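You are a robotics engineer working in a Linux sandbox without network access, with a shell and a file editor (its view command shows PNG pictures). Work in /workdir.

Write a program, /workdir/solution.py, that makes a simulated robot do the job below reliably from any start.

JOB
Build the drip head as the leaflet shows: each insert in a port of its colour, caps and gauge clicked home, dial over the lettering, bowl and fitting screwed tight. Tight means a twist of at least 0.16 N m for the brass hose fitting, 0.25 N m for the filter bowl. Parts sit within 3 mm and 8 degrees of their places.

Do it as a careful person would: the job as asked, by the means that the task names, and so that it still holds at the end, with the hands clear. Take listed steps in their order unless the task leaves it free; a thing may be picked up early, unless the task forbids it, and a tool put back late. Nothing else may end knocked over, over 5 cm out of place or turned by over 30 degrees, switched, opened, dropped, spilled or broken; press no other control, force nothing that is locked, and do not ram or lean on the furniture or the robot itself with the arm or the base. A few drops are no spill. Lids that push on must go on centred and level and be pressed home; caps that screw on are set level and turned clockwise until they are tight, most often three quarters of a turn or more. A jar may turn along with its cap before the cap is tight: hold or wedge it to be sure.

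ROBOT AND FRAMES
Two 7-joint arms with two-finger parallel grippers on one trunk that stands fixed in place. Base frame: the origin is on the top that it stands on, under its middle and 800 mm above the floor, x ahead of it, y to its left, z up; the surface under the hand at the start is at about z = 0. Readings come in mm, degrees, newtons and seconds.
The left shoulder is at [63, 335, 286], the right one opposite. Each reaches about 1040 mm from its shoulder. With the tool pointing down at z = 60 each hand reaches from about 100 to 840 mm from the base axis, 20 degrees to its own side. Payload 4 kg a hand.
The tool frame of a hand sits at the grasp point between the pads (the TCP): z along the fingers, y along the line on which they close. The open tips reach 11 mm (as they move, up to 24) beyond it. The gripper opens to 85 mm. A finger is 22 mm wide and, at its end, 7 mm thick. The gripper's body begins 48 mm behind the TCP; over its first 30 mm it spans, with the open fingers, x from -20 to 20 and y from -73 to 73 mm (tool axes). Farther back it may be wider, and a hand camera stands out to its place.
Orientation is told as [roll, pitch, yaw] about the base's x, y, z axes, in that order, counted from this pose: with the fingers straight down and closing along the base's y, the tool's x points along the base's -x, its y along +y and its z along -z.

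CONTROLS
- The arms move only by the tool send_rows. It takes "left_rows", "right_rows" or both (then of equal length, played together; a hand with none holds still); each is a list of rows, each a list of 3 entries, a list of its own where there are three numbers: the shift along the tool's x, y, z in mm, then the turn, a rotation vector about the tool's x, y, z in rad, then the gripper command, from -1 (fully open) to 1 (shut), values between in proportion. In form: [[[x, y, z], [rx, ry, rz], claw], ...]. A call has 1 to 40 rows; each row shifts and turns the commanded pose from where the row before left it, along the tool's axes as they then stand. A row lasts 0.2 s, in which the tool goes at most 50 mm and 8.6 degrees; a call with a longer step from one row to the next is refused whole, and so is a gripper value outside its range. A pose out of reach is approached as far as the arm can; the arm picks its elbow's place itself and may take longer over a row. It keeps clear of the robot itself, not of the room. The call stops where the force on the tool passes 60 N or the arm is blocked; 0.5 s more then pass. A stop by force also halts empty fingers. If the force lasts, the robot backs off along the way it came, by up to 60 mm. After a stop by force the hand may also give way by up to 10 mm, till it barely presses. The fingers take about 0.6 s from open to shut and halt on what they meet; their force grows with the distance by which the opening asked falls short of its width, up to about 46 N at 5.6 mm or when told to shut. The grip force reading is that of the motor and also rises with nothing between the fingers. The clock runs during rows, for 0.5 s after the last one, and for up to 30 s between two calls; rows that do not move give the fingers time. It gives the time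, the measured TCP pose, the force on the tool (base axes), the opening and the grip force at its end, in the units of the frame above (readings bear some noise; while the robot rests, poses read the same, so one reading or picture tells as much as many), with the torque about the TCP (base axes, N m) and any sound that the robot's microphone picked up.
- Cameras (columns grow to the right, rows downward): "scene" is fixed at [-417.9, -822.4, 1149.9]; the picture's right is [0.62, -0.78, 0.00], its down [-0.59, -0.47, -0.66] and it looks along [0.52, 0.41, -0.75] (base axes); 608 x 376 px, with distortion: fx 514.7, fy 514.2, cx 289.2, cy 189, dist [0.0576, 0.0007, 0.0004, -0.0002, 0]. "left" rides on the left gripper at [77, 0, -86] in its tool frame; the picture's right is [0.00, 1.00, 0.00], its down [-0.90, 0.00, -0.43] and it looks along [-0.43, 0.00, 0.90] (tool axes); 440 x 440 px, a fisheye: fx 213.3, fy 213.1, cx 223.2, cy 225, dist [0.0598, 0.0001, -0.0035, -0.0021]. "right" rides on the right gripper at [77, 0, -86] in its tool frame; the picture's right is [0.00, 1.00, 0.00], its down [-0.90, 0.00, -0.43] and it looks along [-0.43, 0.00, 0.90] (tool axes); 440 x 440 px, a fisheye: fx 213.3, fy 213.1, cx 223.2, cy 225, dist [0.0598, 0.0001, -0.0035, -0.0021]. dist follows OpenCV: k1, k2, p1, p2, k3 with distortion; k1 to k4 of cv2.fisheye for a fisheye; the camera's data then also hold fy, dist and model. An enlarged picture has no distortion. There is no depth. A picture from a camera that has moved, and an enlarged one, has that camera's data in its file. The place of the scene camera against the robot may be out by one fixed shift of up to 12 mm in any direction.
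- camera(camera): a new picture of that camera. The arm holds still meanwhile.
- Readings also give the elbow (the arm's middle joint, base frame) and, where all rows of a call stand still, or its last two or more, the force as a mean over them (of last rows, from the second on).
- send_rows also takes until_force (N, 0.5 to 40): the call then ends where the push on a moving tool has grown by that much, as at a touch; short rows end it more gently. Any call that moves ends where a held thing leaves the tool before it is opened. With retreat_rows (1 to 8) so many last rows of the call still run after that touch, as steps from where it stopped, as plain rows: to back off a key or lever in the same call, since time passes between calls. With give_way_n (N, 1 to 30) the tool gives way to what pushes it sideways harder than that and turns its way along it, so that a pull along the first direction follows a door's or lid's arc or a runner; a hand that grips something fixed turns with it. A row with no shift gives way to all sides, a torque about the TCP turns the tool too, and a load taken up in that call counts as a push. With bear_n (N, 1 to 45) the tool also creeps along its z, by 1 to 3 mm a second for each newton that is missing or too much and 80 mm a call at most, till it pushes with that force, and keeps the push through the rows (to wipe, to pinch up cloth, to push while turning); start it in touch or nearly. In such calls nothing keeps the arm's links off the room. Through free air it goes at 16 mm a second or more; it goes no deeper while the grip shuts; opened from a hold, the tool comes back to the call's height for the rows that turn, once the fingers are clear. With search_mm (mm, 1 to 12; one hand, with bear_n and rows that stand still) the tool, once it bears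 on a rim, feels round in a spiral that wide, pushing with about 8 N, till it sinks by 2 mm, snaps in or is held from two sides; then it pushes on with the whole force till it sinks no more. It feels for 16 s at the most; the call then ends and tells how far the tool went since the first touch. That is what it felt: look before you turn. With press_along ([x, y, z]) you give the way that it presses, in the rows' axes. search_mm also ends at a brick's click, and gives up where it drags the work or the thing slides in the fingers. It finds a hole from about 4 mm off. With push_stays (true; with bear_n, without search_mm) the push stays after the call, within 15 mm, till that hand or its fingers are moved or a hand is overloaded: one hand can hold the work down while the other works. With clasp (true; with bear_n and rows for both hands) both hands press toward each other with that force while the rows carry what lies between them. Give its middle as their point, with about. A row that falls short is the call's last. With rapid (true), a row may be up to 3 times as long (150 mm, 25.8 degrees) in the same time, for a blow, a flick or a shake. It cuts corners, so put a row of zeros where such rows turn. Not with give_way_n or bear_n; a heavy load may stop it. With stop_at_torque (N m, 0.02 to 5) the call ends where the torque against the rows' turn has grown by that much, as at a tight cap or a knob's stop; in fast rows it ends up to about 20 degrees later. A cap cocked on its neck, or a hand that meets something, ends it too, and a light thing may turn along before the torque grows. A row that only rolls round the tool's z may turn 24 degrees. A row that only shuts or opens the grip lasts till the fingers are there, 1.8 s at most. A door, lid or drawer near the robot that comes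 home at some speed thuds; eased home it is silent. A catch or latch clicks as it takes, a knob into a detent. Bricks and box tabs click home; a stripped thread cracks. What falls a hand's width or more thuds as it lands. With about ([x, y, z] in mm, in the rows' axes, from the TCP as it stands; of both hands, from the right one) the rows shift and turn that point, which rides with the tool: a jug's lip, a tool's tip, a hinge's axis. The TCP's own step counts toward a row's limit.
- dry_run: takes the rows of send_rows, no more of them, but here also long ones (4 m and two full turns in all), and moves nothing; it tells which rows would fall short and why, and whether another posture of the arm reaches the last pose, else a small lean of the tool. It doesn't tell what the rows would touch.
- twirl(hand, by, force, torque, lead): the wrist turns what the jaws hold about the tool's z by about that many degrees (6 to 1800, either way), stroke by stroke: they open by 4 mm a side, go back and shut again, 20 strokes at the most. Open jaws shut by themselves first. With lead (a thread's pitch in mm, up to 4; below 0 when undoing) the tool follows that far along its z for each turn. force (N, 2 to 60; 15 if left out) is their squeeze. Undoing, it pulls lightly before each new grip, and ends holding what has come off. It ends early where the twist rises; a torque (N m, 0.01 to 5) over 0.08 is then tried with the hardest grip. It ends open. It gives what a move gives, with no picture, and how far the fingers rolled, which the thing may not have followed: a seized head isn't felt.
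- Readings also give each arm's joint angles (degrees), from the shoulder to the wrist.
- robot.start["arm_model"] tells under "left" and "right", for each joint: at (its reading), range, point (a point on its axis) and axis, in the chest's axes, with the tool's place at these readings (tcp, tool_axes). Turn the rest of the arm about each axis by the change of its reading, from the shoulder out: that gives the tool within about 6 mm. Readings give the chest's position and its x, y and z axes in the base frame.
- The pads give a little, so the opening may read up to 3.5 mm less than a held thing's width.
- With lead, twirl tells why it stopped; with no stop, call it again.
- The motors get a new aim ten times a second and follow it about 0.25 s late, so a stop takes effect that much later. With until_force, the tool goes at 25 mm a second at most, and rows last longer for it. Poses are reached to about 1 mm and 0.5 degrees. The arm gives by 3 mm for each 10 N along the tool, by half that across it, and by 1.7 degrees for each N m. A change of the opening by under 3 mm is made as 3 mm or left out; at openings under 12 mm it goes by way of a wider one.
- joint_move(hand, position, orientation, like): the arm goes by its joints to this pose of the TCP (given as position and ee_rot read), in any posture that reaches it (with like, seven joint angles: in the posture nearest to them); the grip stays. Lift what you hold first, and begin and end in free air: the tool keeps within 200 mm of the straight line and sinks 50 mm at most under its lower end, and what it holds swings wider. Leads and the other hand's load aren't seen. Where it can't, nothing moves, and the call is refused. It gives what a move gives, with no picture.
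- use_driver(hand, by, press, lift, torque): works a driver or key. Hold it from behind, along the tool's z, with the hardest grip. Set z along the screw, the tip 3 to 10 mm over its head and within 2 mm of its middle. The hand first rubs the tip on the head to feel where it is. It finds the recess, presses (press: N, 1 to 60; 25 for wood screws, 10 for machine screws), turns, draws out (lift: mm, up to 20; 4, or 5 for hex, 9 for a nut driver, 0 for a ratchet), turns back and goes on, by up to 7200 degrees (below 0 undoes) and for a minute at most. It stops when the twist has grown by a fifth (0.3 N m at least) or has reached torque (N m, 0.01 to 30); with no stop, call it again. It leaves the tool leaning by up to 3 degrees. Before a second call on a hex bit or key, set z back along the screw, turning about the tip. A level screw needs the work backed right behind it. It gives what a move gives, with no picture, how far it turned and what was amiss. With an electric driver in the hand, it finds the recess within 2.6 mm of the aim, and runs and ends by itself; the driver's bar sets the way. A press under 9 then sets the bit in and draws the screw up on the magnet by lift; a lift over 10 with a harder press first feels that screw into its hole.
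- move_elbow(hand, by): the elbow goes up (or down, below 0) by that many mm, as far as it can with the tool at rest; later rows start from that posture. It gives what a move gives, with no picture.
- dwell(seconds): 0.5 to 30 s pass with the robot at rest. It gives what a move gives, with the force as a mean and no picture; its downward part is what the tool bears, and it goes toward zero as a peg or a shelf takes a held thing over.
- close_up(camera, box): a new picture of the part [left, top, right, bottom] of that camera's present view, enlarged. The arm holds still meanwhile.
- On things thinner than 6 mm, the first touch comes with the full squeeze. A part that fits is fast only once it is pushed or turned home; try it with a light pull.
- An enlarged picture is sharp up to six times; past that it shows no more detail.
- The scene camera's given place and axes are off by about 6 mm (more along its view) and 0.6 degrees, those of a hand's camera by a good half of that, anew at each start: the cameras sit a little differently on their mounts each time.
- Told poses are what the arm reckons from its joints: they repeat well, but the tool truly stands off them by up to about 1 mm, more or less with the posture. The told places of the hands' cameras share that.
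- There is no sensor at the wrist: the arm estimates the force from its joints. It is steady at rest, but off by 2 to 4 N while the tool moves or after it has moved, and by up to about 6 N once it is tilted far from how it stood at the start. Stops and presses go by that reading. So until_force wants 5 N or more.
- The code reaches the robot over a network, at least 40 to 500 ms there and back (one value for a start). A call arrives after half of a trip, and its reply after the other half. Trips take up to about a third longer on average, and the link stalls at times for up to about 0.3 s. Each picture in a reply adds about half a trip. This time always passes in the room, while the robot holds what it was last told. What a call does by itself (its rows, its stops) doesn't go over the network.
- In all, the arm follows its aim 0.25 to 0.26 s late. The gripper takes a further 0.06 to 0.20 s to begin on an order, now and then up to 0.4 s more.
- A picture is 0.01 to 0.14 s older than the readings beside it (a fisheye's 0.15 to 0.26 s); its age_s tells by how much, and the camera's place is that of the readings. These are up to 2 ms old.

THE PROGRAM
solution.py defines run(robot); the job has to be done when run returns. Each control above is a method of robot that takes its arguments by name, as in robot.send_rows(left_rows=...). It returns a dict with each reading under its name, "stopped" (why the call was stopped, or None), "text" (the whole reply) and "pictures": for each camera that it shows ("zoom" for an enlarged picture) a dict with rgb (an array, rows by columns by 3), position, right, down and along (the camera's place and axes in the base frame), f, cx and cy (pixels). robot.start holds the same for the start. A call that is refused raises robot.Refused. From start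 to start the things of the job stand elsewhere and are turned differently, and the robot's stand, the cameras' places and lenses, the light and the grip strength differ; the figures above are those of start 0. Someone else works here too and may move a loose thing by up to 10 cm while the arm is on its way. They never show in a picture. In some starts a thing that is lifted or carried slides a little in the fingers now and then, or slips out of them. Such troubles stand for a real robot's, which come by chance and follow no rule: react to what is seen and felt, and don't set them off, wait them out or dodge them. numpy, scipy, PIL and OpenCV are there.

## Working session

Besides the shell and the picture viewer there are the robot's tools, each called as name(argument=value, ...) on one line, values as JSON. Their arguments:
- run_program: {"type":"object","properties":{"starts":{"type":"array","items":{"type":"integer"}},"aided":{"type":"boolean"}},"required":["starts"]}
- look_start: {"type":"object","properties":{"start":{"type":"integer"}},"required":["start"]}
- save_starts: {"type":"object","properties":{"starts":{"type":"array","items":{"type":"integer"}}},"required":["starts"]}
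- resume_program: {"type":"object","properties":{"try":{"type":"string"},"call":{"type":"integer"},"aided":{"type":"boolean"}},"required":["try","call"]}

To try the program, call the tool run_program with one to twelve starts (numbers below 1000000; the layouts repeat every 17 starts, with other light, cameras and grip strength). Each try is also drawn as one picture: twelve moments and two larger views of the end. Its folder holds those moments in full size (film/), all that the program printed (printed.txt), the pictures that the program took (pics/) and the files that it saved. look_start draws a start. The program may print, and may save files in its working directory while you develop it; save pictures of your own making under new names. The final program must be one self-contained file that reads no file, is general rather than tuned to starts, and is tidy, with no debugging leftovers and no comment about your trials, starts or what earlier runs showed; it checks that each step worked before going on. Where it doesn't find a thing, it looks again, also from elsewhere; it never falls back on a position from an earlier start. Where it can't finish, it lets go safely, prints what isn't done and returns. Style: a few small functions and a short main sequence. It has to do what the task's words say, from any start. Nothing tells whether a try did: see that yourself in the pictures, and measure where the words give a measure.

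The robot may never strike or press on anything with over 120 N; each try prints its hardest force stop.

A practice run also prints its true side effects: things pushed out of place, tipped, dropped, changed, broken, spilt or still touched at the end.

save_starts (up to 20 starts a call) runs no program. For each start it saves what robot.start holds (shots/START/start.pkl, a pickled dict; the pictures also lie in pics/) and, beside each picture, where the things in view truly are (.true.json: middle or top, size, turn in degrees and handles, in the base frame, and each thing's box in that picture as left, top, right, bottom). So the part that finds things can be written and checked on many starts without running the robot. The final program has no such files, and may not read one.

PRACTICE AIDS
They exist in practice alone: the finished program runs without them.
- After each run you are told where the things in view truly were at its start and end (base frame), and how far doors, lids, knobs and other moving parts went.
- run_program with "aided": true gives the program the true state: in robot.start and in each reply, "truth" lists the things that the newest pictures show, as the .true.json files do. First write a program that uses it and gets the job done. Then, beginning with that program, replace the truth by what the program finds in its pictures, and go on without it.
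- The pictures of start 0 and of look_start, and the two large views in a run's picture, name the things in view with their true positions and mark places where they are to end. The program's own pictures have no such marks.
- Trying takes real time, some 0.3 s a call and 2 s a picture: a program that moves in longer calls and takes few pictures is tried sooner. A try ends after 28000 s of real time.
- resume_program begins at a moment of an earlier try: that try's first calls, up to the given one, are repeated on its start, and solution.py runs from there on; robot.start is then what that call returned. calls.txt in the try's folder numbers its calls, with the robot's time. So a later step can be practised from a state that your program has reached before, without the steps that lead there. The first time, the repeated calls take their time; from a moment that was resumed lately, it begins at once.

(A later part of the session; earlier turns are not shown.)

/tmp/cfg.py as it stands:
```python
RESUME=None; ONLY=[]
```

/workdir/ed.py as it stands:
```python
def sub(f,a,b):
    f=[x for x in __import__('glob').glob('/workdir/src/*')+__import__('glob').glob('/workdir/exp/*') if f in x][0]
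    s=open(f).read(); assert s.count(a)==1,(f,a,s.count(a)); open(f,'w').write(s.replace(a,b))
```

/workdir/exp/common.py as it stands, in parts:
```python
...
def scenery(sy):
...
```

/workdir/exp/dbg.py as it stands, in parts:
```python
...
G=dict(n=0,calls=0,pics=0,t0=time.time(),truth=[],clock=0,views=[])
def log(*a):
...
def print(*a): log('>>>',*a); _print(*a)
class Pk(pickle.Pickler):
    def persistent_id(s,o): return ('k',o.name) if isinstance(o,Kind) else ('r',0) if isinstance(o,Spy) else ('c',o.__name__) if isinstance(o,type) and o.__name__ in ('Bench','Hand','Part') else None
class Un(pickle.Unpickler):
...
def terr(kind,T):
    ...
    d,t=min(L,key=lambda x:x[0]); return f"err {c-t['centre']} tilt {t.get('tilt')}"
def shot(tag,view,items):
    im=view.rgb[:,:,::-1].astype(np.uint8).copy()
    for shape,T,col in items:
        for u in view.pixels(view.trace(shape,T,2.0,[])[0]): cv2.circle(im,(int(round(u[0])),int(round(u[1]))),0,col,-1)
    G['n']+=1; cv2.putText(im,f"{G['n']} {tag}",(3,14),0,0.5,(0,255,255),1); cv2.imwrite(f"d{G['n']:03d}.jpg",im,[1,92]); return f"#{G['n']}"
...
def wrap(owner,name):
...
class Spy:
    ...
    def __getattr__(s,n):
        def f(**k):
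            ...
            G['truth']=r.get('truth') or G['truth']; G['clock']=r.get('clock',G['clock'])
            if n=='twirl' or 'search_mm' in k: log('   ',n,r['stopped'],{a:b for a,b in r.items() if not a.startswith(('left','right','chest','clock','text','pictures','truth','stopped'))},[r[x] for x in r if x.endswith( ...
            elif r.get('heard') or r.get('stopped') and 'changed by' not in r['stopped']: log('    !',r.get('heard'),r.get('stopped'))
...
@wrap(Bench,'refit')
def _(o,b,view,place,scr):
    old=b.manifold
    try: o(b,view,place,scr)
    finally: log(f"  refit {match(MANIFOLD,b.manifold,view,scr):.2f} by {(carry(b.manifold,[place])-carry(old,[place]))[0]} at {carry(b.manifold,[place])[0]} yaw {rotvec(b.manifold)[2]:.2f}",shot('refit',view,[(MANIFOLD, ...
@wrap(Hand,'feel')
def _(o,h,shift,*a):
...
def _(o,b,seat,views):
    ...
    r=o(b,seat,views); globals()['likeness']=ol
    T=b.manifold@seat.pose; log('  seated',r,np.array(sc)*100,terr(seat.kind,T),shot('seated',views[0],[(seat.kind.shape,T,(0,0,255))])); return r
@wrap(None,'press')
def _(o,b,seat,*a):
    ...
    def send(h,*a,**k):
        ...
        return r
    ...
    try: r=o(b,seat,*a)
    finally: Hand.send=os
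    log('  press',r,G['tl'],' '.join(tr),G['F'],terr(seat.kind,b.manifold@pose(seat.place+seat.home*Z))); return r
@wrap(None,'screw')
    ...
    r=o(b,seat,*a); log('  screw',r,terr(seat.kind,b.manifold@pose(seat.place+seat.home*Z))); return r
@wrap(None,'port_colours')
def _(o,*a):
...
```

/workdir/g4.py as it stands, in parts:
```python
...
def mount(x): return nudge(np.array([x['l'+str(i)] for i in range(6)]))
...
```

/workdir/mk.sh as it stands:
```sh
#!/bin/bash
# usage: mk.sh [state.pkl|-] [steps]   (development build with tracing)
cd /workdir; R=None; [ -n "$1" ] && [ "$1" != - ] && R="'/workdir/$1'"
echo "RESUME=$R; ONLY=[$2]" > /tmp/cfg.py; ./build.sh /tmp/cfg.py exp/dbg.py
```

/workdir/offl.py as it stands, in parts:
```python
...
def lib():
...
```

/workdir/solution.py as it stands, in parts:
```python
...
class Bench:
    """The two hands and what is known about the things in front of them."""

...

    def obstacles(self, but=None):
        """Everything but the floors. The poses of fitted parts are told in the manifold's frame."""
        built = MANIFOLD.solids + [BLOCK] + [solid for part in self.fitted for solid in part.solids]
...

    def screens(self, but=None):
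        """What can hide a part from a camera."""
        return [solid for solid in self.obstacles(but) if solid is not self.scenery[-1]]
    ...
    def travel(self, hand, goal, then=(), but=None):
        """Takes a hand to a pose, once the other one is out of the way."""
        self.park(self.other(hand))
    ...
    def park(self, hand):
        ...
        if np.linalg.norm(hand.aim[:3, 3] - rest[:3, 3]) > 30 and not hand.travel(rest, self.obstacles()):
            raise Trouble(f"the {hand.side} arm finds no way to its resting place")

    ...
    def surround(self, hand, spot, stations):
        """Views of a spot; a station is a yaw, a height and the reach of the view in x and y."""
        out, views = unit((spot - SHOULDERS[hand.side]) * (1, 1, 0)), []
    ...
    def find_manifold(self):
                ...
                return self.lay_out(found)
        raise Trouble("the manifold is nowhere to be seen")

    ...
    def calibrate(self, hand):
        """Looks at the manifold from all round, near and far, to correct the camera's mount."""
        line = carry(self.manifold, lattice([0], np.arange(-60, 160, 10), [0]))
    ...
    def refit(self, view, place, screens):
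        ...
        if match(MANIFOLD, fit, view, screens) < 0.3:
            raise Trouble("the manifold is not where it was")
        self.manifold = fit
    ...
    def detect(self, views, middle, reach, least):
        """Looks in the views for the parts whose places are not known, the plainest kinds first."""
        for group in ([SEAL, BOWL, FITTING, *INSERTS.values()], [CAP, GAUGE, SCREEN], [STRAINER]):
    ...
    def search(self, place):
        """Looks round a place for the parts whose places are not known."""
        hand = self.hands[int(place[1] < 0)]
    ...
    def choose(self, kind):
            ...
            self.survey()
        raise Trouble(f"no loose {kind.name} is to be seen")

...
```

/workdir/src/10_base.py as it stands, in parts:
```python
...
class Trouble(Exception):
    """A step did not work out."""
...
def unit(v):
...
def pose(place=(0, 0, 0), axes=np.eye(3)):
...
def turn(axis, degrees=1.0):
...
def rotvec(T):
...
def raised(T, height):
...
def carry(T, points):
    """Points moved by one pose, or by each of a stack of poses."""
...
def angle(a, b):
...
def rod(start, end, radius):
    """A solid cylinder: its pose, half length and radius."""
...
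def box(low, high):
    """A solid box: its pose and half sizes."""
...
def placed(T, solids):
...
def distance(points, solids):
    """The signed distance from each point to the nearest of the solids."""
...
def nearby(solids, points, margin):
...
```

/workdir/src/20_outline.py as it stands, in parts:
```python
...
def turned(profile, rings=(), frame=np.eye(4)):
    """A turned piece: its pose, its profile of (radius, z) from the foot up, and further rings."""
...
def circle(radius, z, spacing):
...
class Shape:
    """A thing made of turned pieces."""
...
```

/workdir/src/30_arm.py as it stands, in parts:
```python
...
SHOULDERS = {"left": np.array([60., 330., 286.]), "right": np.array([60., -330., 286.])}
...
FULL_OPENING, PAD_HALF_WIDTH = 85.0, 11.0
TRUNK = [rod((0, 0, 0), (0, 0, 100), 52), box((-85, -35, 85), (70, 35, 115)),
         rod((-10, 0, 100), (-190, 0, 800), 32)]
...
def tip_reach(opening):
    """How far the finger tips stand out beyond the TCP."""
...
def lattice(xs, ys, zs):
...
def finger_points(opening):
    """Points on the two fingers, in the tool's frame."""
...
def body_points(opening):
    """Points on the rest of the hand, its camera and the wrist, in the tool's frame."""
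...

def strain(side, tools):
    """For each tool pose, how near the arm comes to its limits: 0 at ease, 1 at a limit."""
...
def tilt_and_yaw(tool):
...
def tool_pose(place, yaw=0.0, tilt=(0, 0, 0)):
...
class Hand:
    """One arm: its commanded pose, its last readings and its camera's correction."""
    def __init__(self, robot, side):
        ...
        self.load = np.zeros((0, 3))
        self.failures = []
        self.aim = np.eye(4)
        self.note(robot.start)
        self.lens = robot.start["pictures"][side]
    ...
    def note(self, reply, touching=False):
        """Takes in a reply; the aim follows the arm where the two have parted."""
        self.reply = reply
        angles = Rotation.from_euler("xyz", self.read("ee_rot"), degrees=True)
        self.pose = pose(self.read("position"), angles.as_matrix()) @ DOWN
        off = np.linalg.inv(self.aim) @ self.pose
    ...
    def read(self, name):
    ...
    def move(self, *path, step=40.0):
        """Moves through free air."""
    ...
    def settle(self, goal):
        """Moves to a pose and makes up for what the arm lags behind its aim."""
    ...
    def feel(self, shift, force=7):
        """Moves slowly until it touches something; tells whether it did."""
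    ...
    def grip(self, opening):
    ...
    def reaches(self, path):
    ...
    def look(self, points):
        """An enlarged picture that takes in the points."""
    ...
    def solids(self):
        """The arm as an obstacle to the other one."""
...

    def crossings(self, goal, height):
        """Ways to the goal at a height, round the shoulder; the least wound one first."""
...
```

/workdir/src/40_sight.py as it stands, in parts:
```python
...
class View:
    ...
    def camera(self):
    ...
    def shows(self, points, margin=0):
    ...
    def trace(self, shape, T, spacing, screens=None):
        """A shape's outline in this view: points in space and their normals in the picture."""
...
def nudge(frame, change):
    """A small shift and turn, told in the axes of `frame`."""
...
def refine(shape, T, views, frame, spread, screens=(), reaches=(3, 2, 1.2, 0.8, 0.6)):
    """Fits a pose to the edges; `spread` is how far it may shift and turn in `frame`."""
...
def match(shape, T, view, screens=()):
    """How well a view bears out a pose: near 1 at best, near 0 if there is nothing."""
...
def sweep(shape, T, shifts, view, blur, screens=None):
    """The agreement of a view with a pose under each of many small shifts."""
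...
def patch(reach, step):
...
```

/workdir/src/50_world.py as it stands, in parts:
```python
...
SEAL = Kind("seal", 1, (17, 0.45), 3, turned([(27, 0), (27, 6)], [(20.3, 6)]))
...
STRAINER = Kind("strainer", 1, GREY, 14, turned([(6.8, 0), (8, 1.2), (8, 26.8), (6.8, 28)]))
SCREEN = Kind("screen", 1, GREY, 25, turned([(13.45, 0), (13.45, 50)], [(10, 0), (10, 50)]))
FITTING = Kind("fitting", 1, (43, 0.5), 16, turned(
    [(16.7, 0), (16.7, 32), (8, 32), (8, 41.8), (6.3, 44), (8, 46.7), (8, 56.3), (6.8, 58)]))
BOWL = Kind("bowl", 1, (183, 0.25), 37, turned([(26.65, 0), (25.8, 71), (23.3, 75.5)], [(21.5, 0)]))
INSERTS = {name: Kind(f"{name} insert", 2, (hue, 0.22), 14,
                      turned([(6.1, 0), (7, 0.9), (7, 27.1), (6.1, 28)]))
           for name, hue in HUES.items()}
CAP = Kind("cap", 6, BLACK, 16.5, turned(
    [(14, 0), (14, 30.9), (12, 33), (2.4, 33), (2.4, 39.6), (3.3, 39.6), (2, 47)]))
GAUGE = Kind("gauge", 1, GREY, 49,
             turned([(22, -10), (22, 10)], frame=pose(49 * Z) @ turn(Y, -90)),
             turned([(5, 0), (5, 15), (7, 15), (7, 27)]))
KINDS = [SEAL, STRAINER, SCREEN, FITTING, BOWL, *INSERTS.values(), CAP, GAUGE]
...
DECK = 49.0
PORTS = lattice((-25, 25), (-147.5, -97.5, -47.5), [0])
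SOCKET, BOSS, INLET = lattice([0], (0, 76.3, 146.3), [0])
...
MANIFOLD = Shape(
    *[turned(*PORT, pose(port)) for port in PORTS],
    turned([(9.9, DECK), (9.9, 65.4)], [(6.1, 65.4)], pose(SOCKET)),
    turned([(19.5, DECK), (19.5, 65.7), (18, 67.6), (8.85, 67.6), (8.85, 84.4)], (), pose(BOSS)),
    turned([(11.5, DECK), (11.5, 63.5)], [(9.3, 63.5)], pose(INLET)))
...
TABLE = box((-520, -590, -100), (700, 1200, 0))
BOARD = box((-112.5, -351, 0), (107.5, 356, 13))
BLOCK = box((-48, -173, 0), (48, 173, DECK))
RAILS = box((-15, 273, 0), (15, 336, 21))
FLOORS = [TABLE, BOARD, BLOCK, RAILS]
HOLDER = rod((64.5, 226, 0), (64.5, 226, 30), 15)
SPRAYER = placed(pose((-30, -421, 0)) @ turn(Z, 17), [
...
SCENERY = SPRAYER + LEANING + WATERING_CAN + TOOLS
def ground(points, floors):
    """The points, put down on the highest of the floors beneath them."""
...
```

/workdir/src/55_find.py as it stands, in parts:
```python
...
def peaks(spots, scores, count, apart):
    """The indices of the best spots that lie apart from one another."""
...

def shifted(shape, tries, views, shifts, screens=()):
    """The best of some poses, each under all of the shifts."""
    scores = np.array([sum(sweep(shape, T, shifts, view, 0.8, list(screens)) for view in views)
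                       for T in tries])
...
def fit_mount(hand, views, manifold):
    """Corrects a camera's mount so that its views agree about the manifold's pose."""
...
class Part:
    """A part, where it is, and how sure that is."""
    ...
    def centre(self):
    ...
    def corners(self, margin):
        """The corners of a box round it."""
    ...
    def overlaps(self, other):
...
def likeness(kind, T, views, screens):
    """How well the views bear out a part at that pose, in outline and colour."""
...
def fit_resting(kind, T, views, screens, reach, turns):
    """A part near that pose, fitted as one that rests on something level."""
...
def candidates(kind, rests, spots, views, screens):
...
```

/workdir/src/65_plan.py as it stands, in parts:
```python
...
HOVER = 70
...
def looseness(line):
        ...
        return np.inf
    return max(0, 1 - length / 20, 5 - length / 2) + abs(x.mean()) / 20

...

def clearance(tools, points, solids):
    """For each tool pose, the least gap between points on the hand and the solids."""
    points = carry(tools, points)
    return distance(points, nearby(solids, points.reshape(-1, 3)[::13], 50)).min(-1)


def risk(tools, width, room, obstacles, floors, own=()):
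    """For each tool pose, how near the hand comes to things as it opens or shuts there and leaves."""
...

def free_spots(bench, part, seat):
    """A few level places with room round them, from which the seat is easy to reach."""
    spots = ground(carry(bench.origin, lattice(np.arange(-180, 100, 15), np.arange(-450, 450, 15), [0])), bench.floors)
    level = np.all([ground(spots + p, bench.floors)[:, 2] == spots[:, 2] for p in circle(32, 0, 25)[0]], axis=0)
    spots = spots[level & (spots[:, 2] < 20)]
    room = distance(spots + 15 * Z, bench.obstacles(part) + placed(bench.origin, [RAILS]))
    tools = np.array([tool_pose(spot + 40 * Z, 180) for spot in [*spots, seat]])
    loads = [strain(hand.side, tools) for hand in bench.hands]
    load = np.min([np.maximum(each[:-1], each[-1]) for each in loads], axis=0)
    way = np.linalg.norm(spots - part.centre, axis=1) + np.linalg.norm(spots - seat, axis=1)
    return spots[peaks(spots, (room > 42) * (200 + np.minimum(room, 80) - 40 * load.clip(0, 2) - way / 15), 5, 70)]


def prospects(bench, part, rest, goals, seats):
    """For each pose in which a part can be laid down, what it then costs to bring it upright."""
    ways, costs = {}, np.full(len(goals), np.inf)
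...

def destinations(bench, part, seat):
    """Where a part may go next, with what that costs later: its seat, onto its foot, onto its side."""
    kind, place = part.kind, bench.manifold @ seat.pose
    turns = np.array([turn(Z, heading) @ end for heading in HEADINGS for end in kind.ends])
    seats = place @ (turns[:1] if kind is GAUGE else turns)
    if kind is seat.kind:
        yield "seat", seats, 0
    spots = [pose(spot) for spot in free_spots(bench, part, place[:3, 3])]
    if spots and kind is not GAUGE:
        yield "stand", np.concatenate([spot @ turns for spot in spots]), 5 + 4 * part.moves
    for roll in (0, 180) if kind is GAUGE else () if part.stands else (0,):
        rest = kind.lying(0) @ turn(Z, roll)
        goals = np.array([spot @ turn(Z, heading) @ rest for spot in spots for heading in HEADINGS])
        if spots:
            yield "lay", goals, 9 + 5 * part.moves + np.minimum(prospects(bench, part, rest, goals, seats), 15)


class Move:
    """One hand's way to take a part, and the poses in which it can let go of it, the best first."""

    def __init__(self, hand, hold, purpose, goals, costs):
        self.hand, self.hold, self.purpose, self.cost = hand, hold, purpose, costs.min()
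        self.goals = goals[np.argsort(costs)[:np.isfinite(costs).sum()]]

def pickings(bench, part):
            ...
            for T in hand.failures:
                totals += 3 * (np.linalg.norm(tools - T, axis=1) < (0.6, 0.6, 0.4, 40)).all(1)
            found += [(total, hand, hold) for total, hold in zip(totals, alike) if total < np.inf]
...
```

```bash
cd /workdir && cp -r src src_029 && python3 - <<'EOF'
from ed import sub
sub('50_','turned([(26.65, 0), (25.8, 71), (23.3, 75.5)], [(21.5, 0)]))','''turned(
    [(26.6, 0), (26.6, 66), (26, 71), (17, 73.4), (8, 74.7)], [(21.5, 0), (26, 71)]))''')
sub('50_','FLOORS = [TABLE, BOARD, BLOCK, RAILS]\n','')
sub('30_','rod((0, 0, 0), (0, 0, 100), 52)','rod((0, 0, 0), (0, 0, 100), 49)')
sub('30_','''        self.failures = []
''','''        self.failures = []
        self.bearing = self.clicked = False
''')
sub('30_','''        self.reply = reply
''','''        self.reply = reply
        self.clicked |= "snap" in reply.get("heard", "")
''')
s=open('src/30_arm.py').read()
s=s[:s.index('    def crossings(')]+'''    def crossings(self, goal, height, bulge):
        """Ways to the goal at a height, round the shoulder; the least wound one first."""
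        shoulder = SHOULDERS[self.side]
        ends = np.array([self.aim[:3, 3], goal[:3, 3]]) - shoulder
        radius, bearing = np.hypot(*ends.T[:2]), np.degrees(np.arctan2(ends[:, 1], ends[:, 0]))
        (tilt0, yaw0), (tilt1, yaw1) = tilt_and_yaw(self.aim), tilt_and_yaw(goal)
        sense = 1 if self.side == "left" else -1
        wound = sense * self.read("joint angles")[[4, 6]].sum() + bearing[1] - bearing[0]
        spin = (yaw1 - yaw0 + 180) % 360 - 180
        for spin in sorted((spin, spin - 360, spin + 360), key=lambda s: abs(wound - s))[:2]:
            path = []
            for t in np.linspace(0, 1, 9):
                place = (1 - t) * ends[0] + t * ends[1] + bulge * np.sin(np.pi * t) * X
                place[:2] *= max(1, min(*radius, 260) / np.hypot(*place[:2]))
                place += shoulder
                place[2] = max(place[2], height)
                path.append(tool_pose(place, yaw0 + t * spin, (1 - t) * tilt0 + t * tilt1))
            yield path + [goal]

    def room(self, path, solids):
        """The least gap to the solids between the path's first and last leg, if those are free."""
        tools = np.array([pose((1 - t) * a[:3, 3] + t * b[:3, 3], b[:3, :3])
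                          for a, b in zip([self.aim] + path, path) for t in (0.25, 0.5, 0.75, 1)])
        points = np.vstack([finger_points(self.asked)[::4], body_points(self.asked), self.load])
        gaps = clearance(tools, points, solids)
        return gaps[4:-4].min() if gaps[:4].min() > min(gaps[0], 2) - 2 and gaps[-4:].min() > 0 else 0

    def travel(self, goal, solids, then=()):
        """Goes over the obstacles to a pose from which the poses `then` can be reached."""
        lowest = min(self.aim[2, 3], goal[2, 3])
        heights = sorted({max(lowest, height) for height in (0, 150, 200, 260, 340)})
        for (least, most), height, bulge in itertools.product(((12, np.inf), (5, 12)), heights, (0, 70)):
            for path in self.crossings(goal, height, bulge):
                if least < self.room(path, solids) <= most and self.reaches(path + list(then)):
                    self.move(*path)
                    return True
        return False
'''
s=s.replace('''def strain(side''','''def clearance(tools, points, solids):
    """For each tool pose, the least gap between points on the hand and the solids."""
    points = carry(tools, points)
    return distance(points, nearby(solids, points.reshape(-1, 3)[::13], 50)).min(-1)


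def strain(side''')
open('src/30_arm.py','w').write(s)
sub('65_','''def clearance(tools, points, solids):
    """For each tool pose, the least gap between points on the hand and the solids."""
    points = carry(tools, points)
    return distance(points, nearby(solids, points.reshape(-1, 3)[::13], 50)).min(-1)


''','')
sub('55_','''def shifted(shape, tries, views, shifts, screens=()):''','''def shifted(shape, tries, views, shifts, screens=(), blur=0.8):''')
sub('55_','sweep(shape, T, shifts, view, 0.8, list(screens))','sweep(shape, T, shifts, view, blur, list(screens))')
EOF
cat > src/60_bench.py <<'EOF'


# ---------------------------------------------------------------- what the robot knows

class Bench:
    """The two hands and what is known about the things in front of them."""

    def __init__(self, robot):
        self.hands = [Hand(robot, "left"), Hand(robot, "right")]
        self.scenery = TRUNK + [box((100, -900, -100), (900, 900, 240)), box((450, -900, 0), (900, 900, 300))]
        self.loose, self.fitted, self.doubted = [], [], []
        self.manifold = self.origin = None
        self.part = self.move = None
        self.surveys = 0

    @property
    def floors(self):
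        if self.origin is None:
            return []
        return placed(self.origin, [TABLE, BOARD, RAILS]) + placed(self.manifold, [BLOCK])

    def obstacles(self, but=None):
        """Everything but the floors. The poses of fitted parts are told in the manifold's frame."""
        built = MANIFOLD.solids + [BLOCK] + [solid for seat in self.fitted if seat is not but for solid in seat.solids]
        return (self.scenery + ([] if self.manifold is None else placed(self.manifold, built))
                + [solid for part in self.loose if part is not but for solid in part.solids])

    def screens(self, but=None):
        """What can hide a part from a camera."""
        return [solid for solid in self.obstacles(but) if solid is not self.scenery[-1]]

    def travel(self, hand, goal, then=(), but=None):
        """Takes a hand to a pose, once the other one is out of the way."""
        other = self.hands[hand is self.hands[0]]
        if not other.bearing:
            self.park(other)
        return hand.travel(goal, self.obstacles(but) + self.floors + other.solids(), then)

    def park(self, hand):
        side = 1 if hand.side == "left" else -1
        rest = tool_pose((230, 620 * side, 340), -90 * side)
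        if np.linalg.norm(hand.aim[:3, 3] - rest[:3, 3]) > 30 and not hand.travel(rest, self.obstacles()):
            raise Trouble(f"the {hand.side} arm finds no way to its resting place")

    def photograph(self, ys, xs=(180, 380)):
        """Views of the bench from high up, from each of these places along it."""
        views = []
        for k, y in sorted(enumerate(ys), key=lambda stop: (stop[1] > 0, abs(stop[1]))):
            hand, side = (self.hands[0], 1) if y > 0 else (self.hands[1], -1)
            if self.travel(hand, tool_pose((250 + 70 * (k % 2), y - 77 * side, 330), -90 * side)):
                views += [hand.look(lattice((-120, 120), (-120, 120), [20]) + (x, y, 0)) for x in xs]
        return views

    def surround(self, spot, stations, hand=None):
        """Views of a spot; a station is a yaw, a height and the reach of the view in x and y."""
        hand = hand or self.hands[int(spot[1] < 0) if abs(spot[1]) < 100 or spot[0] > 330 else int(spot[1] > 0)]
        hand = hand if abs(spot[1]) < 330 else self.hands[int(spot[1] < 0)]
        out, views = unit((spot - SHOULDERS[hand.side]) * (1, 1, 0)), []
        places = [spot * (1, 1, 0) + back * out for back in sorted(range(-200, 200, 10), key=abs)]
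        hand.asked = FULL_OPENING
        for yaw, height, x, y in stations:
            yaw += np.degrees(np.arctan2(out[1], out[0])) + 180
            tools = np.array([tool_pose(place + height * Z, yaw) for place in places])
            if self.travel(hand, tools[np.argmin(np.maximum(strain(hand.side, tools), 0.3))]):
                views.append(hand.look(places[0] + lattice((-x, x), (-y, y), [40])))
        return views

    def find_manifold(self):
        for hand in self.hands:
            hand.move(raised(hand.aim, 360 - hand.aim[2, 3]))
        views = []
        for ys in ((0, -200, -400), (100, 300, 500, -100, -300, -500, -700)):
            views += self.photograph(ys)
            found = find_manifold(views)
            if found is not None:
                return self.lay_out(found)
        raise Trouble("the manifold is nowhere to be seen")

    def lay_out(self, manifold):
        self.manifold = self.origin = manifold
        self.scenery = TRUNK + placed(manifold, SCENERY + [HOLDER])

    def calibrate(self, hand):
        """Looks at the manifold from all round, near and far, to correct the camera's mount."""
        line = carry(self.manifold, lattice([0], np.arange(-60, 160, 10), [0]))
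        spot = line[np.argmin(np.maximum(np.linalg.norm(line - SHOULDERS[hand.side], axis=1), 690))]
        stations = [(yaw, 150, 45, 95) for yaw in ALL_ROUND] + [(yaw, 310, 45, 140) for yaw in (-60, 60)]
        return fit_mount(hand, self.surround(spot, stations, hand), self.manifold)

    def refit(self, views, place, screens=(), reach=5, turns=(0,)):
        """Corrects the manifold's pose by views of a place on it; tells whether they show it."""
        shape = Shape(*MANIFOLD.pieces, *[(seat.pose @ frame, profile, rings) for seat in self.fitted
                                          for frame, profile, rings in seat.kind.shape.pieces])
        frame, screens = self.manifold @ pose(place + DECK * Z), [*screens, *placed(self.manifold, shape.solids)]
        tries = [nudge(frame, a * np.eye(6)[5]) @ self.manifold for a in turns]
        step = 1 + reach / 55
        starts = [self.manifold, shifted(shape, tries, views, patch(reach, step), screens, 0.6 * step)]
        fits = [refine(shape, start, views, frame, (2, 2, 0.02, 0.01, 0.01, 0.15 * len(views)), screens,
                       (1.5 * step, 1, 0.6)) for start in starts]
        scores = [sum(match(shape, fit, view, screens) for view in views) / max(len(views), 1) for fit in fits]
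        if max(scores) > 0.3:
            self.manifold = fits[np.argmax(scores)]
        return max(scores) > 0.3

    def examine(self, place):
        """Views of a place on the manifold from all round, once the manifold's pose is made sure of."""
        for _ in range(2):
            views = self.surround(carry(self.manifold, [place])[0], [(yaw, 210, 50, 50) for yaw in ALL_ROUND])
            if self.refit(views, place):
                return views
            views = self.surround(self.manifold[:3, 3], [(yaw, 300, 110, 210) for yaw in ALL_ROUND])
            self.refit(views, SOCKET, reach=110, turns=np.arange(-30, 31, 1.5))
        raise Trouble("the manifold is not where it was")

    def missing(self, kind):
        return kind.count - sum(part.kind is kind for part in self.loose + self.fitted)

    def spots(self, kind, standing, views, middle, reach):
        """The places in the views at which a part of that kind could be at rest."""
        if kind is GAUGE and standing:
            spots = carry(self.origin @ HOLDER[0], patch(4, 2))
        else:
            spots = carry(self.origin, lattice(np.arange(-480, 260, kind.step), np.arange(-590, 700, kind.step), [0]))
        spots = spots[np.linalg.norm((spots - middle)[:, :2], axis=1) < reach]
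        spots = ground(spots[sum((view.shows(spots) for view in views), np.zeros(len(spots))) > 0], self.floors)
        return spots if kind is GAUGE and standing else spots[distance(spots + 8 * Z, self.obstacles()) > 4]

    def detect(self, views, middle, reach, least):
        """Looks in the views for the parts whose places are not known, the plainest kinds first."""
        for group in ([SEAL, BOWL, FITTING, *INSERTS.values()], [CAP, GAUGE, SCREEN], [STRAINER]):
            found, screens = [], self.screens()
            for kind in filter(self.missing, group):
                for lying, rests in enumerate(kind.rests()):
                    spots = self.spots(kind, not lying, views, middle, reach)
                    for part in candidates(kind, rests, spots, views, screens):
                        part.score *= 0.75 if lying and kind in (SCREEN, STRAINER) else 1
                        part.score *= 0.85 ** min(self.doubts(part), 2)
                        found.append(part)
            for part in sorted(found, key=lambda p: -p.score):
                if part.score > least and self.missing(part.kind) and not any(map(part.overlaps, self.loose)):
                    self.loose.append(part)

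    def survey(self):
        """Finds all loose parts anew; after the first time, farther out and from other places."""
        for hand in self.hands:
            hand.grip(FULL_OPENING)
        far, xs = (550, (-20, 180, 380)) if self.surveys else (450, (180, 380))
        ys = self.origin[1, 3] + np.arange(-far, far + 1, 100) + (0, 50, -25, 25)[self.surveys % 4]
        views = self.photograph(ys, xs)
        self.surveys += 1
        self.loose = []
        self.detect(views, self.origin[:3, 3], far + 110, 0.25)
        return views

    def search(self, place):
        """Looks round a place for the parts whose places are not known."""
        self.detect(self.surround(place, [(yaw, 280, 115, 115) for yaw in ALL_ROUND]), place, 150, 0.42)

    def choose(self, kind):
        """The loose part to go on with: one already moved, or the freest, or what hems that in."""
        for _ in range(3):
            parts = [part for part in self.loose if part.kind is kind]
            if parts:
                part = max(parts, key=lambda part: 100 * (part.moves > 0) + 50 * part.score - 30 * self.doubts(part)
                           + min(distance(part.centre, self.obstacles(part)), 50))
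                close = [other for other in self.loose if other is not part and self.doubts(part) > self.doubts(other) + 1
                         and distance(part.centre, other.solids) < kind.radius + 40]
                return (close + [part])[0]
            self.survey()
        raise Trouble(f"no loose {kind.name} is to be seen")

    def doubts(self, part):
        """How often a part has given trouble in the place where it is."""
        return sum(other.kind is part.kind and other.overlaps(part) for other in self.doubted)
EOF
python3 - <<'EOF'
from ed import sub
sub('60_','''        hand = hand or self.hands[int(spot[1] < 0) if abs(spot[1]) < 100 or spot[0] > 330 else int(spot[1] > 0)]
        hand = hand if abs(spot[1]) < 330 else self.hands[int(spot[1] < 0)]
''','''        hand = hand or min(self.hands, key=lambda each: abs(np.linalg.norm(spot - SHOULDERS[each.side]) - 520))
''')
sub('60_','''what the robot knows

''','''what the robot knows

ALL_ROUND = (135, 45, -45, -135)


''')
EOF
```

```text
(no output)
```

```bash
cd /workdir && python3 - <<'EOF'
from ed import sub
sub('60_','''        for _ in range(3):
            parts = [part for part in self.loose if part.kind is kind]
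            if parts:
                part = max(parts, key=lambda part: 100 * (part.moves > 0) + 50 * part.score - 30 * self.doubts(part)
                           + min(distance(part.centre, self.obstacles(part)), 50))
                close = [other for other in self.loose if other is not part and self.doubts(part) > self.doubts(other) + 1
                         and distance(part.centre, other.solids) < kind.radius + 40]
                return (close + [part])[0]
            self.survey()
        raise Trouble(f"no loose {kind.name} is to be seen")
''','''        if not any(part.kind is kind for part in self.loose):
            self.survey()
        parts = [part for part in self.loose if part.kind is kind]
        if not parts:
            raise Trouble(f"no loose {kind.name} is to be seen")
        part = max(parts, key=lambda part: 100 * (part.moves > 0) + 50 * part.score - 30 * self.doubts(part)
                   + min(distance(part.centre, self.obstacles(part)), 50))
        close = [other for other in self.loose if self.doubts(part) > self.doubts(other) + 1
                 and distance(part.centre, other.solids) < kind.radius + 40]
        return (close + [part])[0]
''')
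sub('65_','return max(0, 1 - length / 20, 5 - length / 2) + abs(x.mean()) / 20','return max(0, 2 - length / 10, 5 - length / 2) + abs(x.mean()) / 20')
s=open('src/65_plan.py').read()
a,b=s.index('def free_spots'),s.index('def prospects')
s=s[:a]+'''def free_spots(bench, part, seat):
    """A few level places with room round them, from which the seat is easy to reach."""
    floors, size = bench.floors, max(part.kind.radius, part.kind.height / 2)
    spots = ground(carry(bench.origin, lattice(np.arange(-170, 100, 10), np.arange(-450, 450, 15), [0])), floors)
    level = np.all([ground(spots + p, floors)[:, 2] == spots[:, 2] for p in circle(size + 4, 0, size / 2)[0]], axis=0)
    spots = spots[level & (spots[:, 2] < 20)]
    room = distance(spots + 15 * Z, bench.obstacles(part) + placed(bench.origin, [RAILS])) - size
    tools = np.array([tool_pose(spot + 40 * Z, 180) for spot in [*spots, seat]])
    loads = [strain(hand.side, tools) for hand in bench.hands]
    load = np.min([np.maximum(each[:-1], each[-1]) for each in loads], axis=0)
    way = np.linalg.norm(spots - part.centre, axis=1) + np.linalg.norm(spots - seat, axis=1)
    return spots[peaks(spots, (room > 22) * (400 + np.minimum(room, 50) - 50 * load.clip(0, 2) - way / 8), 6, 70)]


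'''+s[b:]
a,b=s.index('def destinations'),s.index('class Move')
s=s[:a]+'''def destinations(bench, part, seat):
    """Where a part may go next, with what that costs later: its seat, onto its foot, onto its side."""
    kind, place = part.kind, bench.manifold @ seat.at(seat.release)
    turns = np.array([turn(Z, heading) @ end for heading in HEADINGS for end in kind.ends])
    seats = place @ (turns[:1] if kind is GAUGE else turns)
    if kind is seat.kind:
        yield "seat", seats, 0
    spots = [pose(spot) for spot in free_spots(bench, part, place[:3, 3])]

    def detour(goals):
        return sum(np.linalg.norm(goals[:, :3, 3] - end, axis=1) for end in (part.centre, place[:3, 3])) / 400

    if spots and kind is not GAUGE:
        goals = np.concatenate([spot @ turns for spot in spots])
        yield "stand", goals, 5 + 4 * part.moves + detour(goals)
    for roll in () if not spots else (0, 180) if kind is GAUGE else () if part.stands else (0,):
        rest = kind.lying(0) @ turn(Z, roll)
        goals = np.array([spot @ turn(Z, heading) @ rest for spot in spots for heading in HEADINGS])
        later = np.minimum(prospects(bench, part, rest, goals, seats), 15)
        yield "lay", goals, 9 + 5 * part.moves + detour(goals) + later


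'''+s[b:]
s=s.replace('''                totals += 3 * (np.linalg.norm(tools - T, axis=1) < (0.6, 0.6, 0.4, 40)).all(1)''','''                alike_in = np.linalg.norm(tools - T, axis=1) < (0.6, 0.6, 0.4, 40)
                totals += alike_in[:, 3] + 2 * alike_in.all(1)''')
open('src/65_plan.py','w').write(s)
EOF
cat > src/70_work.py <<'EOF'


# ---------------------------------------------------------------- moving parts

# The heights of a part's foot: clear of its seat, where it is let go, at rest, and home.
DEPTHS = {SEAL: (88.5, 88.5, 67.6, 49), STRAINER: (63.5, 55, 49, 49), FITTING: (77, 55, 55, 49),
          SCREEN: (84.4, 67.6, 67.6, 67.6), BOWL: (117.6, 60.2, 60.2, 54.5), CAP: (77, 50, 50, 49),
          GAUGE: (65.4, 50, 50, 48.3), **dict.fromkeys(INSERTS.values(), (63.2, 55, 49, 49))}


class Seat(Part):
    """A part in its place on the manifold, in the manifold's frame."""

    def __init__(self, kind, place):
        self.place, self.examined = place, False
        self.clear, self.release, self.rest, self.home = DEPTHS[kind]
        super().__init__(kind, self.at(self.rest))

    def at(self, height):
        return pose(self.place + height * Z)


def inspect(bench, hand, part):
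    """Looks at a part from close by and corrects its pose; tells how far out that was."""
    view = hand.look(part.corners(22))
    screens = nearby(bench.screens(part), np.linspace(part.centre, view.camera[:3, 3], 8), 60)
    turns = (0, -10, 10) if part.stands or len(part.kind.ends) == 2 else (0, -10, 10, 180)
    seen = fit_resting(part.kind, part.pose, [view], screens, 8, turns)
    if seen.score < 0.4:
        raise Trouble(f"the {part.kind.name} is not where it was seen")
    error = np.linalg.norm(seen.corners(0) - part.corners(0), axis=1).max()
    part.pose, part.score = seen.pose, seen.score
    return error


def reach_for(bench, part, moves):
    """Brings an open hand over a part, for the best of the moves that an arm can make."""
    tried = []
    for move in moves:
        hand, tool = move.hand, part.pose @ move.hold.tool
        if len(tried) < 12 and not any(h is hand and np.allclose(T[:3, :3], tool[:3, :3], atol=0.2) for h, T in tried):
            tried.append((hand, tool))
            hand.asked = move.hold.width + 2 * move.hold.room
            if bench.travel(hand, tool @ pose(-HOVER * Z), [tool, raised(tool, 60)]):
                return move
    raise Trouble(f"neither hand gets at the {part.kind.name}")


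def approach(bench, part, seat):
    """Chooses a move, and chooses again as long as a close look finds the part otherwise than thought."""
    for allowed in (3, 4, 6, 8):
        move = reach_for(bench, part, plan(bench, part, seat))
        if inspect(bench, move.hand, part) < allowed:
            return move
    raise Trouble(f"the {part.kind.name} does not keep its place")


def take(move, part):
    """Grips a part and lifts it; notes how it lies in the hand."""
    hand, hold = move.hand, move.hold
    tool = part.pose @ hold.tool
    hand.failures.append(tool)
    hand.settle(tool @ pose(-45 * Z))
    hand.feel(45 * tool[:3, 2])
    miss = carry(np.linalg.inv(tool), hand.pose[:3, 3][None])[0]
    if abs(miss[2]) > 4.5 or abs(hand.grip(hold.width - 6) - hold.width) > 4:
        let_go(move)
        raise Trouble(f"the fingers did not close on the {part.kind.name}")
    move.source, move.grasp = hand.aim, np.linalg.inv(hold.tool @ pose(miss * (1, 0, 1)))
    hand.load = Part(part.kind, move.grasp).corners(0)
    hand.move(raised(hand.aim, 20), raised(hand.aim, 50), step=15)


def let_go(move):
    hand = move.hand
    hand.load = np.zeros((0, 3))
    hand.grip(move.hold.width + 2 * move.hold.room)
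    hand.move(hand.aim @ pose(-20 * Z), hand.aim @ pose(-HOVER * Z), step=15)


def bring(bench, move, part, height):
    """Carries the held part to a place over the best goal that the arm can reach."""
    for goal in move.goals[:20]:
        tool = goal @ move.hold.tool
        if bench.travel(move.hand, raised(tool, height), [tool, tool @ pose(-HOVER * Z)], part):
            return goal
    raise Trouble(f"the {move.hand.side} arm cannot bring the {part.kind.name} where it has to go")


def check_grasp(move, part, also=np.zeros((0, 3))):
    """Looks at the held part, which may have slid, and at some points near it."""
    hand = move.hand
    held = Part(part.kind, hand.pose @ move.grasp)
    view = hand.look(np.vstack([held.corners(12), also]))
    if abs(hand.read("opening") - move.hold.width) > 4:
        raise Trouble(f"the {part.kind.name} is no longer held as it was")
    if part.kind is not SEAL:
        seen = fit_held(part.kind, held.pose, view, [])
        if seen.score > 0.3:
            move.grasp = np.linalg.inv(hand.pose) @ seen.pose
    return view


def put_down(bench, move, part):
    """Sets the held part down on the bench."""
    hand = move.hand
    goal = bring(bench, move, part, 30)
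    check_grasp(move, part)
    hand.settle(raised(goal @ np.linalg.inv(move.grasp), 8))
    hand.feel(-16 * Z, 5)
    part.pose = pose((hand.pose @ move.grasp - goal)[:3, 3] * (1, 1, 0)) @ goal
    part.moves += 1
    let_go(move)


def insert(bench, move, part, seat):
    """Lowers the held part into its seat and lets go of it."""
    hand, clear = move.hand, seat.clear - seat.release
    goal = np.linalg.inv(bench.manifold) @ bring(bench, move, part, clear + 14)
    for attempt in range(3):
        view = check_grasp(move, part, carry(bench.manifold, seat.place + lattice((-28, 28), (-28, 28), [55])))
        if not bench.refit([view], seat.place, Part(part.kind, hand.pose @ move.grasp).solids) and not seat.examined:
            raise Trouble(f"the {part.kind.name}'s seat is not where it was")
        tool = bench.manifold @ goal @ np.linalg.inv(move.grasp)
        hand.settle(raised(tool, clear + 4 * (clear > 0)))
        if part.kind is SEAL:
            return let_go(move)
        hand.feel(-(clear + 9) * Z, 6)
        if hand.pose[2, 3] - tool[2, 3] > 4 and attempt:
            hand.send([hand.aim] * 3, bear_n=8, search_mm=4, press_along=(-hand.aim[2, :3]).tolist())
        if hand.pose[2, 3] - tool[2, 3] < 4:
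            return let_go(move)
        hand.move(raised(tool, clear + 14), step=10)
    raise Trouble(f"the {part.kind.name} does not go into its seat")


def is_seated(bench, seat, views):
    """Whether the views show a part in the seat."""
    screens = nearby(bench.screens(seat), carry(bench.manifold, [seat.place + 90 * Z]), 100)
    return any(likeness(seat.kind, bench.manifold @ seat.at(height), views, screens) > 0.35
               for height in np.arange(seat.rest, seat.home - 1, -2.8))


def advance(bench, seat):
    """Brings a part to its seat, or to a place on the bench if it has to be turned or freed first."""
    part = bench.part = bench.choose(seat.kind)
    move = bench.move = approach(bench, part, seat)
    take(move, part)
    if move.purpose == "seat":
        insert(bench, move, part, seat)
        part.pose = bench.manifold @ seat.pose
        if not is_seated(bench, seat, [move.hand.look(part.corners(25))]):
            raise Trouble(f"the {seat.kind.name} is not to be seen in its seat")
        bench.loose.remove(part)
        bench.fitted.append(seat)
    else:
        put_down(bench, move, part)
    move.hand.failures.pop()
    bench.part = bench.move = None


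def put_back(bench):
    """Sets down a part that is still held, where it was taken from if the arm gets there."""
    move, part = bench.move, bench.part
    if move and len(move.hand.load):
        hand = move.hand
        if hand.grip(hand.asked) > hand.asked + 2.5:
            hand.send([raised(hand.aim, 25)], step=10)
            bench.travel(hand, raised(move.source, 30), but=part)
            hand.feel(-hand.pose[2, 3] * Z)
        part.pose = hand.pose @ move.grasp
        let_go(move)


def recover(bench, seat):
    """After trouble: frees the hands, and looks at the seat and for the part in question."""
    put_back(bench)
    lift_off(bench.hands[1])
    if seat in bench.fitted:
        bench.fitted.remove(seat)
    views = bench.examine(seat.place)
    seat.examined, part, bench.part, bench.move = True, bench.part, None, None
    if is_seated(bench, seat, views):
        bench.fitted.append(seat)
    if part in bench.loose:
        bench.loose.remove(part)
        bench.doubted.append(part)
        if bench.missing(part.kind):
            bench.search(part.centre)


# ---------------------------------------------------------------- making parts fast

def stand_over(bench, hands, seat, tools, opening, avoid=()):
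    """Brings a hand over the easiest of some tool poses, which are told in the manifold's frame."""
    poses = bench.manifold @ np.array(tools)
    risks = risk(raised(poses, 8), opening, 2, bench.obstacles(seat) + [*avoid], bench.floors).clip(0, 20)
    options = [(cost + 2 * (np.linalg.norm((hand.aim - T)[:3, 3]) > 200) + np.linalg.norm((hand.aim - T)[:3, :3]) / 5,
                hand, T, tool) for hand in hands for cost, T, tool in zip(effort(hand, poses) + risks, poses, tools)]
    for cost, hand, T, tool in sorted(options, key=lambda option: option[0])[:30]:
        hand.asked = opening
        if cost < np.inf and bench.travel(hand, raised(T, 45), [raised(T, -3)]):
            place = tool[:3, 3] * (1, 1, 0)
            view = hand.look(carry(bench.manifold, place + lattice((-45, 45), (-45, 45), (DECK, tool[2, 3]))))
            if not bench.refit([view], place) and not seat.examined:
                raise Trouble(f"the {seat.kind.name}'s seat is not where it was")
            return hand, bench.manifold @ tool
    raise Trouble(f"no hand gets to the {seat.kind.name}")


def press(bench, seat, shoulder, opening):
    """Presses a part home with the finger tips, on its face that lies at the height `shoulder`."""
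    tools = [tool_pose(seat.place + (seat.home + shoulder) * Z, yaw) @ turn(Y, lean)
             @ pose((-8 * np.sign(lean), 0, -tip_reach(opening))) for yaw in HEADINGS for lean in (0, -8, 8)]
    hand, tool = stand_over(bench, bench.hands, seat, tools, opening)
    hand.settle(raised(tool, seat.rest - seat.home + 6))
    unloaded = hand.read("force")
    for _ in range(20):
        force = hand.read("force") - unloaded
        if hand.clicked or force[2] > 49 or hand.pose[2, 3] < tool[2, 3] - 4:
            break
        hand.send([pose(force * (0.1, 0.1, 0) - (5 if force[2] < 42 else 3) * Z) @ hand.aim], touching=True)
    short = hand.pose[2, 3] - tool[2, 3]
    hand.move(raised(tool, 10), raised(tool, 50), step=10)
    if not (abs(short) < 2 if seat.kind is SEAL else any(each.clicked for each in bench.hands)):
        raise Trouble(f"the {seat.kind.name} has not gone home")


def press_gauge(bench, seat):
    """Presses the gauge home, provided that its dial faces the lettering."""
    views = bench.examine(seat.place)
    seen = fit_resting(GAUGE, bench.manifold @ seat.pose, views, bench.screens(seat), 2, (0, -10, 10))
    if angle(seen.pose[:3, 0], bench.manifold[:3, 0]) > 4:
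        bench.fitted.remove(seat)
        bench.loose.append(seen)
    else:
        press(bench, seat, GAUGE.height, 0)


def hold_down(bench, hand, seat):
    """Has a hand bear on the manifold between its farthest ports, leaning away from the seat."""
    tools = [tool_pose(PORTS[[0, 1, 3, 4]].mean(0) + (DECK + 3) * Z, yaw, (x, y, 0)) @ pose(-tip_reach(0) * Z)
             for yaw in HEADINGS for x in (15, 25) for y in (-10, 0, 10, 20)]
    swept = placed(bench.manifold, [rod(seat.place + 150 * Z, seat.place + 500 * Z, 130)])
    hand, tool = stand_over(bench, [hand], seat, tools, 0, swept)
    hand.settle(raised(tool, 8))
    hand.bearing = True
    if not hand.feel(-20 * Z):
        raise Trouble("the manifold is not to be felt")
    hand.send([hand.aim] * 6, bear_n=20, push_stays=True, press_along=(-hand.aim[2, :3]).tolist())


def lift_off(hand):
    if hand.bearing:
        hand.bearing = False
        hand.send([raised(hand.aim, 25), raised(hand.aim, 70)], step=10)


def screw(bench, seat, depth, torque):
    """Turns a part clockwise till it is tight, while the other hand holds the manifold down."""
    opening = 2 * seat.kind.radius + 12
    hold_down(bench, bench.hands[1], seat)
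    tools = [tool_pose(seat.place + (seat.rest + depth + tip_reach(opening)) * Z, yaw) for yaw in HEADINGS]
    hand, tool = stand_over(bench, bench.hands[:1], seat, tools, opening)
    hand.settle(raised(tool, 30))
    hand.feel(-30 * Z)
    for _ in range(4):
        reply = hand.note(hand.robot.twirl(hand=hand.side, by=720, force=30, torque=torque, lead=3))
        hand.aim, tight = hand.pose, "rose to the torque" in reply["text"]
        if tight:
            break
    hand.move(raised(hand.aim, 20), raised(hand.aim, 70), step=15)
    lift_off(bench.hands[1])
    if not tight:
        raise Trouble(f"the {seat.kind.name} has not become tight")


def fit(bench, kind, place, fasten=None, *how):
    """Fits one part and makes it fast; after trouble it takes stock and tries again."""
    seat, troubled = Seat(kind, place), False
    for hand in bench.hands:
        hand.clicked = False
    for _ in range(14):
        try:
            if troubled:
                recover(bench, seat)
            troubled = False
            if seat not in bench.fitted:
                advance(bench, seat)
            if fasten and seat in bench.fitted:
                fasten(bench, seat, *how)
            if seat in bench.fitted:
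                seat.pose = seat.at(seat.home)
                return
        except (Trouble, bench.hands[0].robot.Refused) as trouble:
            print(f"Trying again: {trouble}.")
            troubled = True
    raise Trouble(f"the {kind.name} could not be fitted")
EOF
cat > src/80_main.py <<'EOF'


def run(robot):
    bench = Bench(robot)
    try:
        bench.find_manifold()
        poses = [bench.calibrate(hand) for hand in bench.hands[::-1]]
        bench.lay_out(poses[0])
        colours = port_colours(bench.manifold, bench.survey())
        fit(bench, SEAL, BOSS, press, 6, 42)
        fit(bench, STRAINER, INLET)
        fit(bench, FITTING, INLET, screw, 14, 0.26)
        fit(bench, SCREEN, BOSS)
        fit(bench, BOWL, BOSS, screw, 40, 0.38)
        for port, colour in zip(PORTS, colours):
            fit(bench, INSERTS[colour], port)
        for port in PORTS:
            fit(bench, CAP, port, press, 33, 13)
        fit(bench, GAUGE, SOCKET, press_gauge)
    except Trouble as trouble:
        print(f"Not done: {trouble}.")
    for hand in bench.hands:
        bench.park(hand)
EOF
python3 - <<'EOF'
from ed import sub
sub('dbg.py',"('Bench','Hand','Part')","('Bench','Hand','Part','Seat')")
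sub('dbg.py','''def _(o,b,view,place,scr):
    old=b.manifold
    try: o(b,view,place,scr)
    finally: log(f"  refit {match(MANIFOLD,b.manifold,view,scr):.2f} by {(carry(b.manifold,[place])-carry(old,[place]))[0]} at {carry(b.manifold,[place])[0]} yaw {rotvec(b.manifold)[2]:.2f}",shot('refit',view,[(MANIFOLD,b.manifold,(0,255,255))]))
''','''def _(o,b,views,place,*a,**k):
    old=b.manifold; sc=[]; om=match
    globals()['match']=lambda *a:(sc.append(om(*a)),G.__setitem__('sh',a))[0] or sc[-1]
    try: r=o(b,views,place,*a,**k)
    finally: globals()['match']=om
    log(f"  refit {r} {np.round(np.array(sc)*100)} by {(carry(b.manifold,[place])-carry(old,[place]))[0][:2]} at {carry(b.manifold,[place])[0][:2]} yaw {rotvec(b.manifold)[2]:.2f}",views and shot('refit',views[-1],[(G['sh'][0],b.manifold,(0,255,255))],G['sh'][3])); return r
''')
sub('dbg.py','def shot(tag,view,items):','def shot(tag,view,items,scr=[]):')
sub('dbg.py','view.trace(shape,T,2.0,[])','view.trace(shape,T,2.0,scr)')
sub('dbg.py',"log('  seated',r,np.array(sc)*100,","log('  seated',r,len(views),np.round(np.array(sc)*100),")
sub('dbg.py',"log('  press',r,G['tl'],' '.join(tr),G['F'],terr(seat.kind,b.manifold@pose(seat.place+seat.home*Z))); return r","pass")
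sub('dbg.py',"    finally: Hand.send=os\n","    finally: Hand.send=os; log('  press',G.get('tl'),' '.join(tr),G.get('F'),terr(seat.kind,b.manifold@pose(seat.place+seat.home*Z)))\n")
sub('dbg.py',"@wrap(None,'port_colours')","""@wrap(None,'stand_over')
def _(o,b,hands,seat,*a):
    G['dry']=0; h,T=o(b,hands,seat,*a); log('  over',seat.kind.name,h.side,tl(T),'dry',G['dry']); return h,T
@wrap(None,'port_colours')""")
sub('dbg.py',"if n=='twirl' or 'search_mm' in k:","if n=='twirl' or 'bear_n' in k:")
sub('dbg.py',"[r[x] for x in r if x.endswith('_position') and (k.get('hand','?') in x or x[:-9]+'_rows' in k)])","[r[x] for x in r if x.endswith('_position') and (k.get('hand','?') in x or x[:-9]+'_rows' in k)],r['right_force'])")
EOF
./mk.sh && cat > t8.py <<'EOF'
import sys,time,pickle
from offl import *
g=lib(); globals().update(g)
class Un(pickle.Unpickler):
    def persistent_load(s,p): return [k for k in KINDS if k.name==p[1]][0] if p[0]=='k' else None if p[0]=='r' else globals()[p[1]]
def load(f):
    c,step,col,d=Un(open(f,'rb')).load(); b=Bench.__new__(Bench); d.pop('floors',None); b.__dict__.update(d); return b
def tl(T): return f"t{angle(T[:3,2],-Z):.0f}{'u' if T[2,0]>0.05 else 'd' if T[2,0]<-0.05 else ''}y{tilt_and_yaw(T)[1]:.0f}"
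def show(b,p,seat,n=1):
    t=time.time(); ms=plan(b,p,seat)
    print(p.kind.name,p.centre.round(),'|' if p.stands else '_',len(ms),f'{time.time()-t:.1f}s',[f"{m.purpose} {m.hand.side} {m.cost:.1f} hold{m.hold.cost:.1f} {tl(p.pose@m.hold.tool)}>{tl(m.goals[0]@m.hold.tool)} {m.goals[0][:2,3].round()}" for m in ms[:n]])
if __name__=='__main__':
    b=load('runs/029_start9/state01.pkl'); b.scenery=TRUNK+b.scenery[len(TRUNK):]
    p=[p for p in b.loose if p.kind is STRAINER][0]
    show(b,p,Seat(STRAINER,INLET))
    p.pose=pose((53,20,0))@STRAINER.lying(110); show(b,p,Seat(STRAINER,INLET),2)
    for p in b.loose:
        if p.kind in (CAP,*INSERTS.values()): show(b,p,Seat(p.kind,PORTS[1]))
EOF
python3 t8.py
```

```text
strainer [239. 383.  27.] | 21 1.9s ['seat right 2.7 hold1.1 t10uy-120>t10uy-90 [298. 187.]']
strainer [53. 20.  8.] _ 28 0.9s ['lay right 20.2 hold2.4 t60uy20>t60uy-45 [118. -15.]', 'lay right 20.2 hold2.4 t60uy20>t60uy-45 [118. -15.]']
red insert [ 177. -332.   14.] | 21 2.3s ['seat left 3.6 hold1.2 t30uy75>t30uy-180 [273. -57.]']
blue insert [ 287. -228.   27.] | 150 2.3s ['seat right 1.9 hold1.1 t10dy-105>t10dy-90 [273. -57.]']
blue insert [ 372. -146.   27.] | 60 2.1s ['seat right 1.7 hold1.0 t0y150>t0y-75 [273. -57.]']
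green insert [227. -43.  27.] | 29 1.8s ['seat right 1.9 hold1.1 t0y0>t0y-75 [273. -57.]']
red insert [ 260. -328.    7.] _ 126 1.0s ['lay left 17.0 hold3.5 t30dy-85>t30dy-15 [ 355. -243.]']
green insert [ 209. -112.   27.] | 124 2.5s ['seat left 1.9 hold1.0 t0y-0>t0y105 [273. -57.]']
cap [112. 211.  14.] _ 21 1.4s ['lay right 10.9 hold0.0 t11dy150>t10dy-0 [110. 175.]']
cap [ 151. -283.   14.] _ 21 1.6s ['lay left 11.9 hold0.0 t10dy-108>t10dy-0 [ 112. -140.]']
cap [ 473. -370.   14.] _ 30 1.4s ['lay right 13.0 hold0.1 t40dy67>t40dy105 [ 393. -365.]']
cap [ 166. -235.   14.] _ 21 0.4s ['seat right 5.5 hold1.0 t51uy-23>t40dy-30 [273. -57.]']
cap [208. 134.  27.] _ 21 1.1s ['seat left 4.8 hold1.0 t51uy-140>t40dy30 [273. -57.]']
cap [ 292. -175.   27.] _ 21 0.9s ['seat right 7.5 hold1.4 t51uy122>t40dy-30 [273. -57.]']
```

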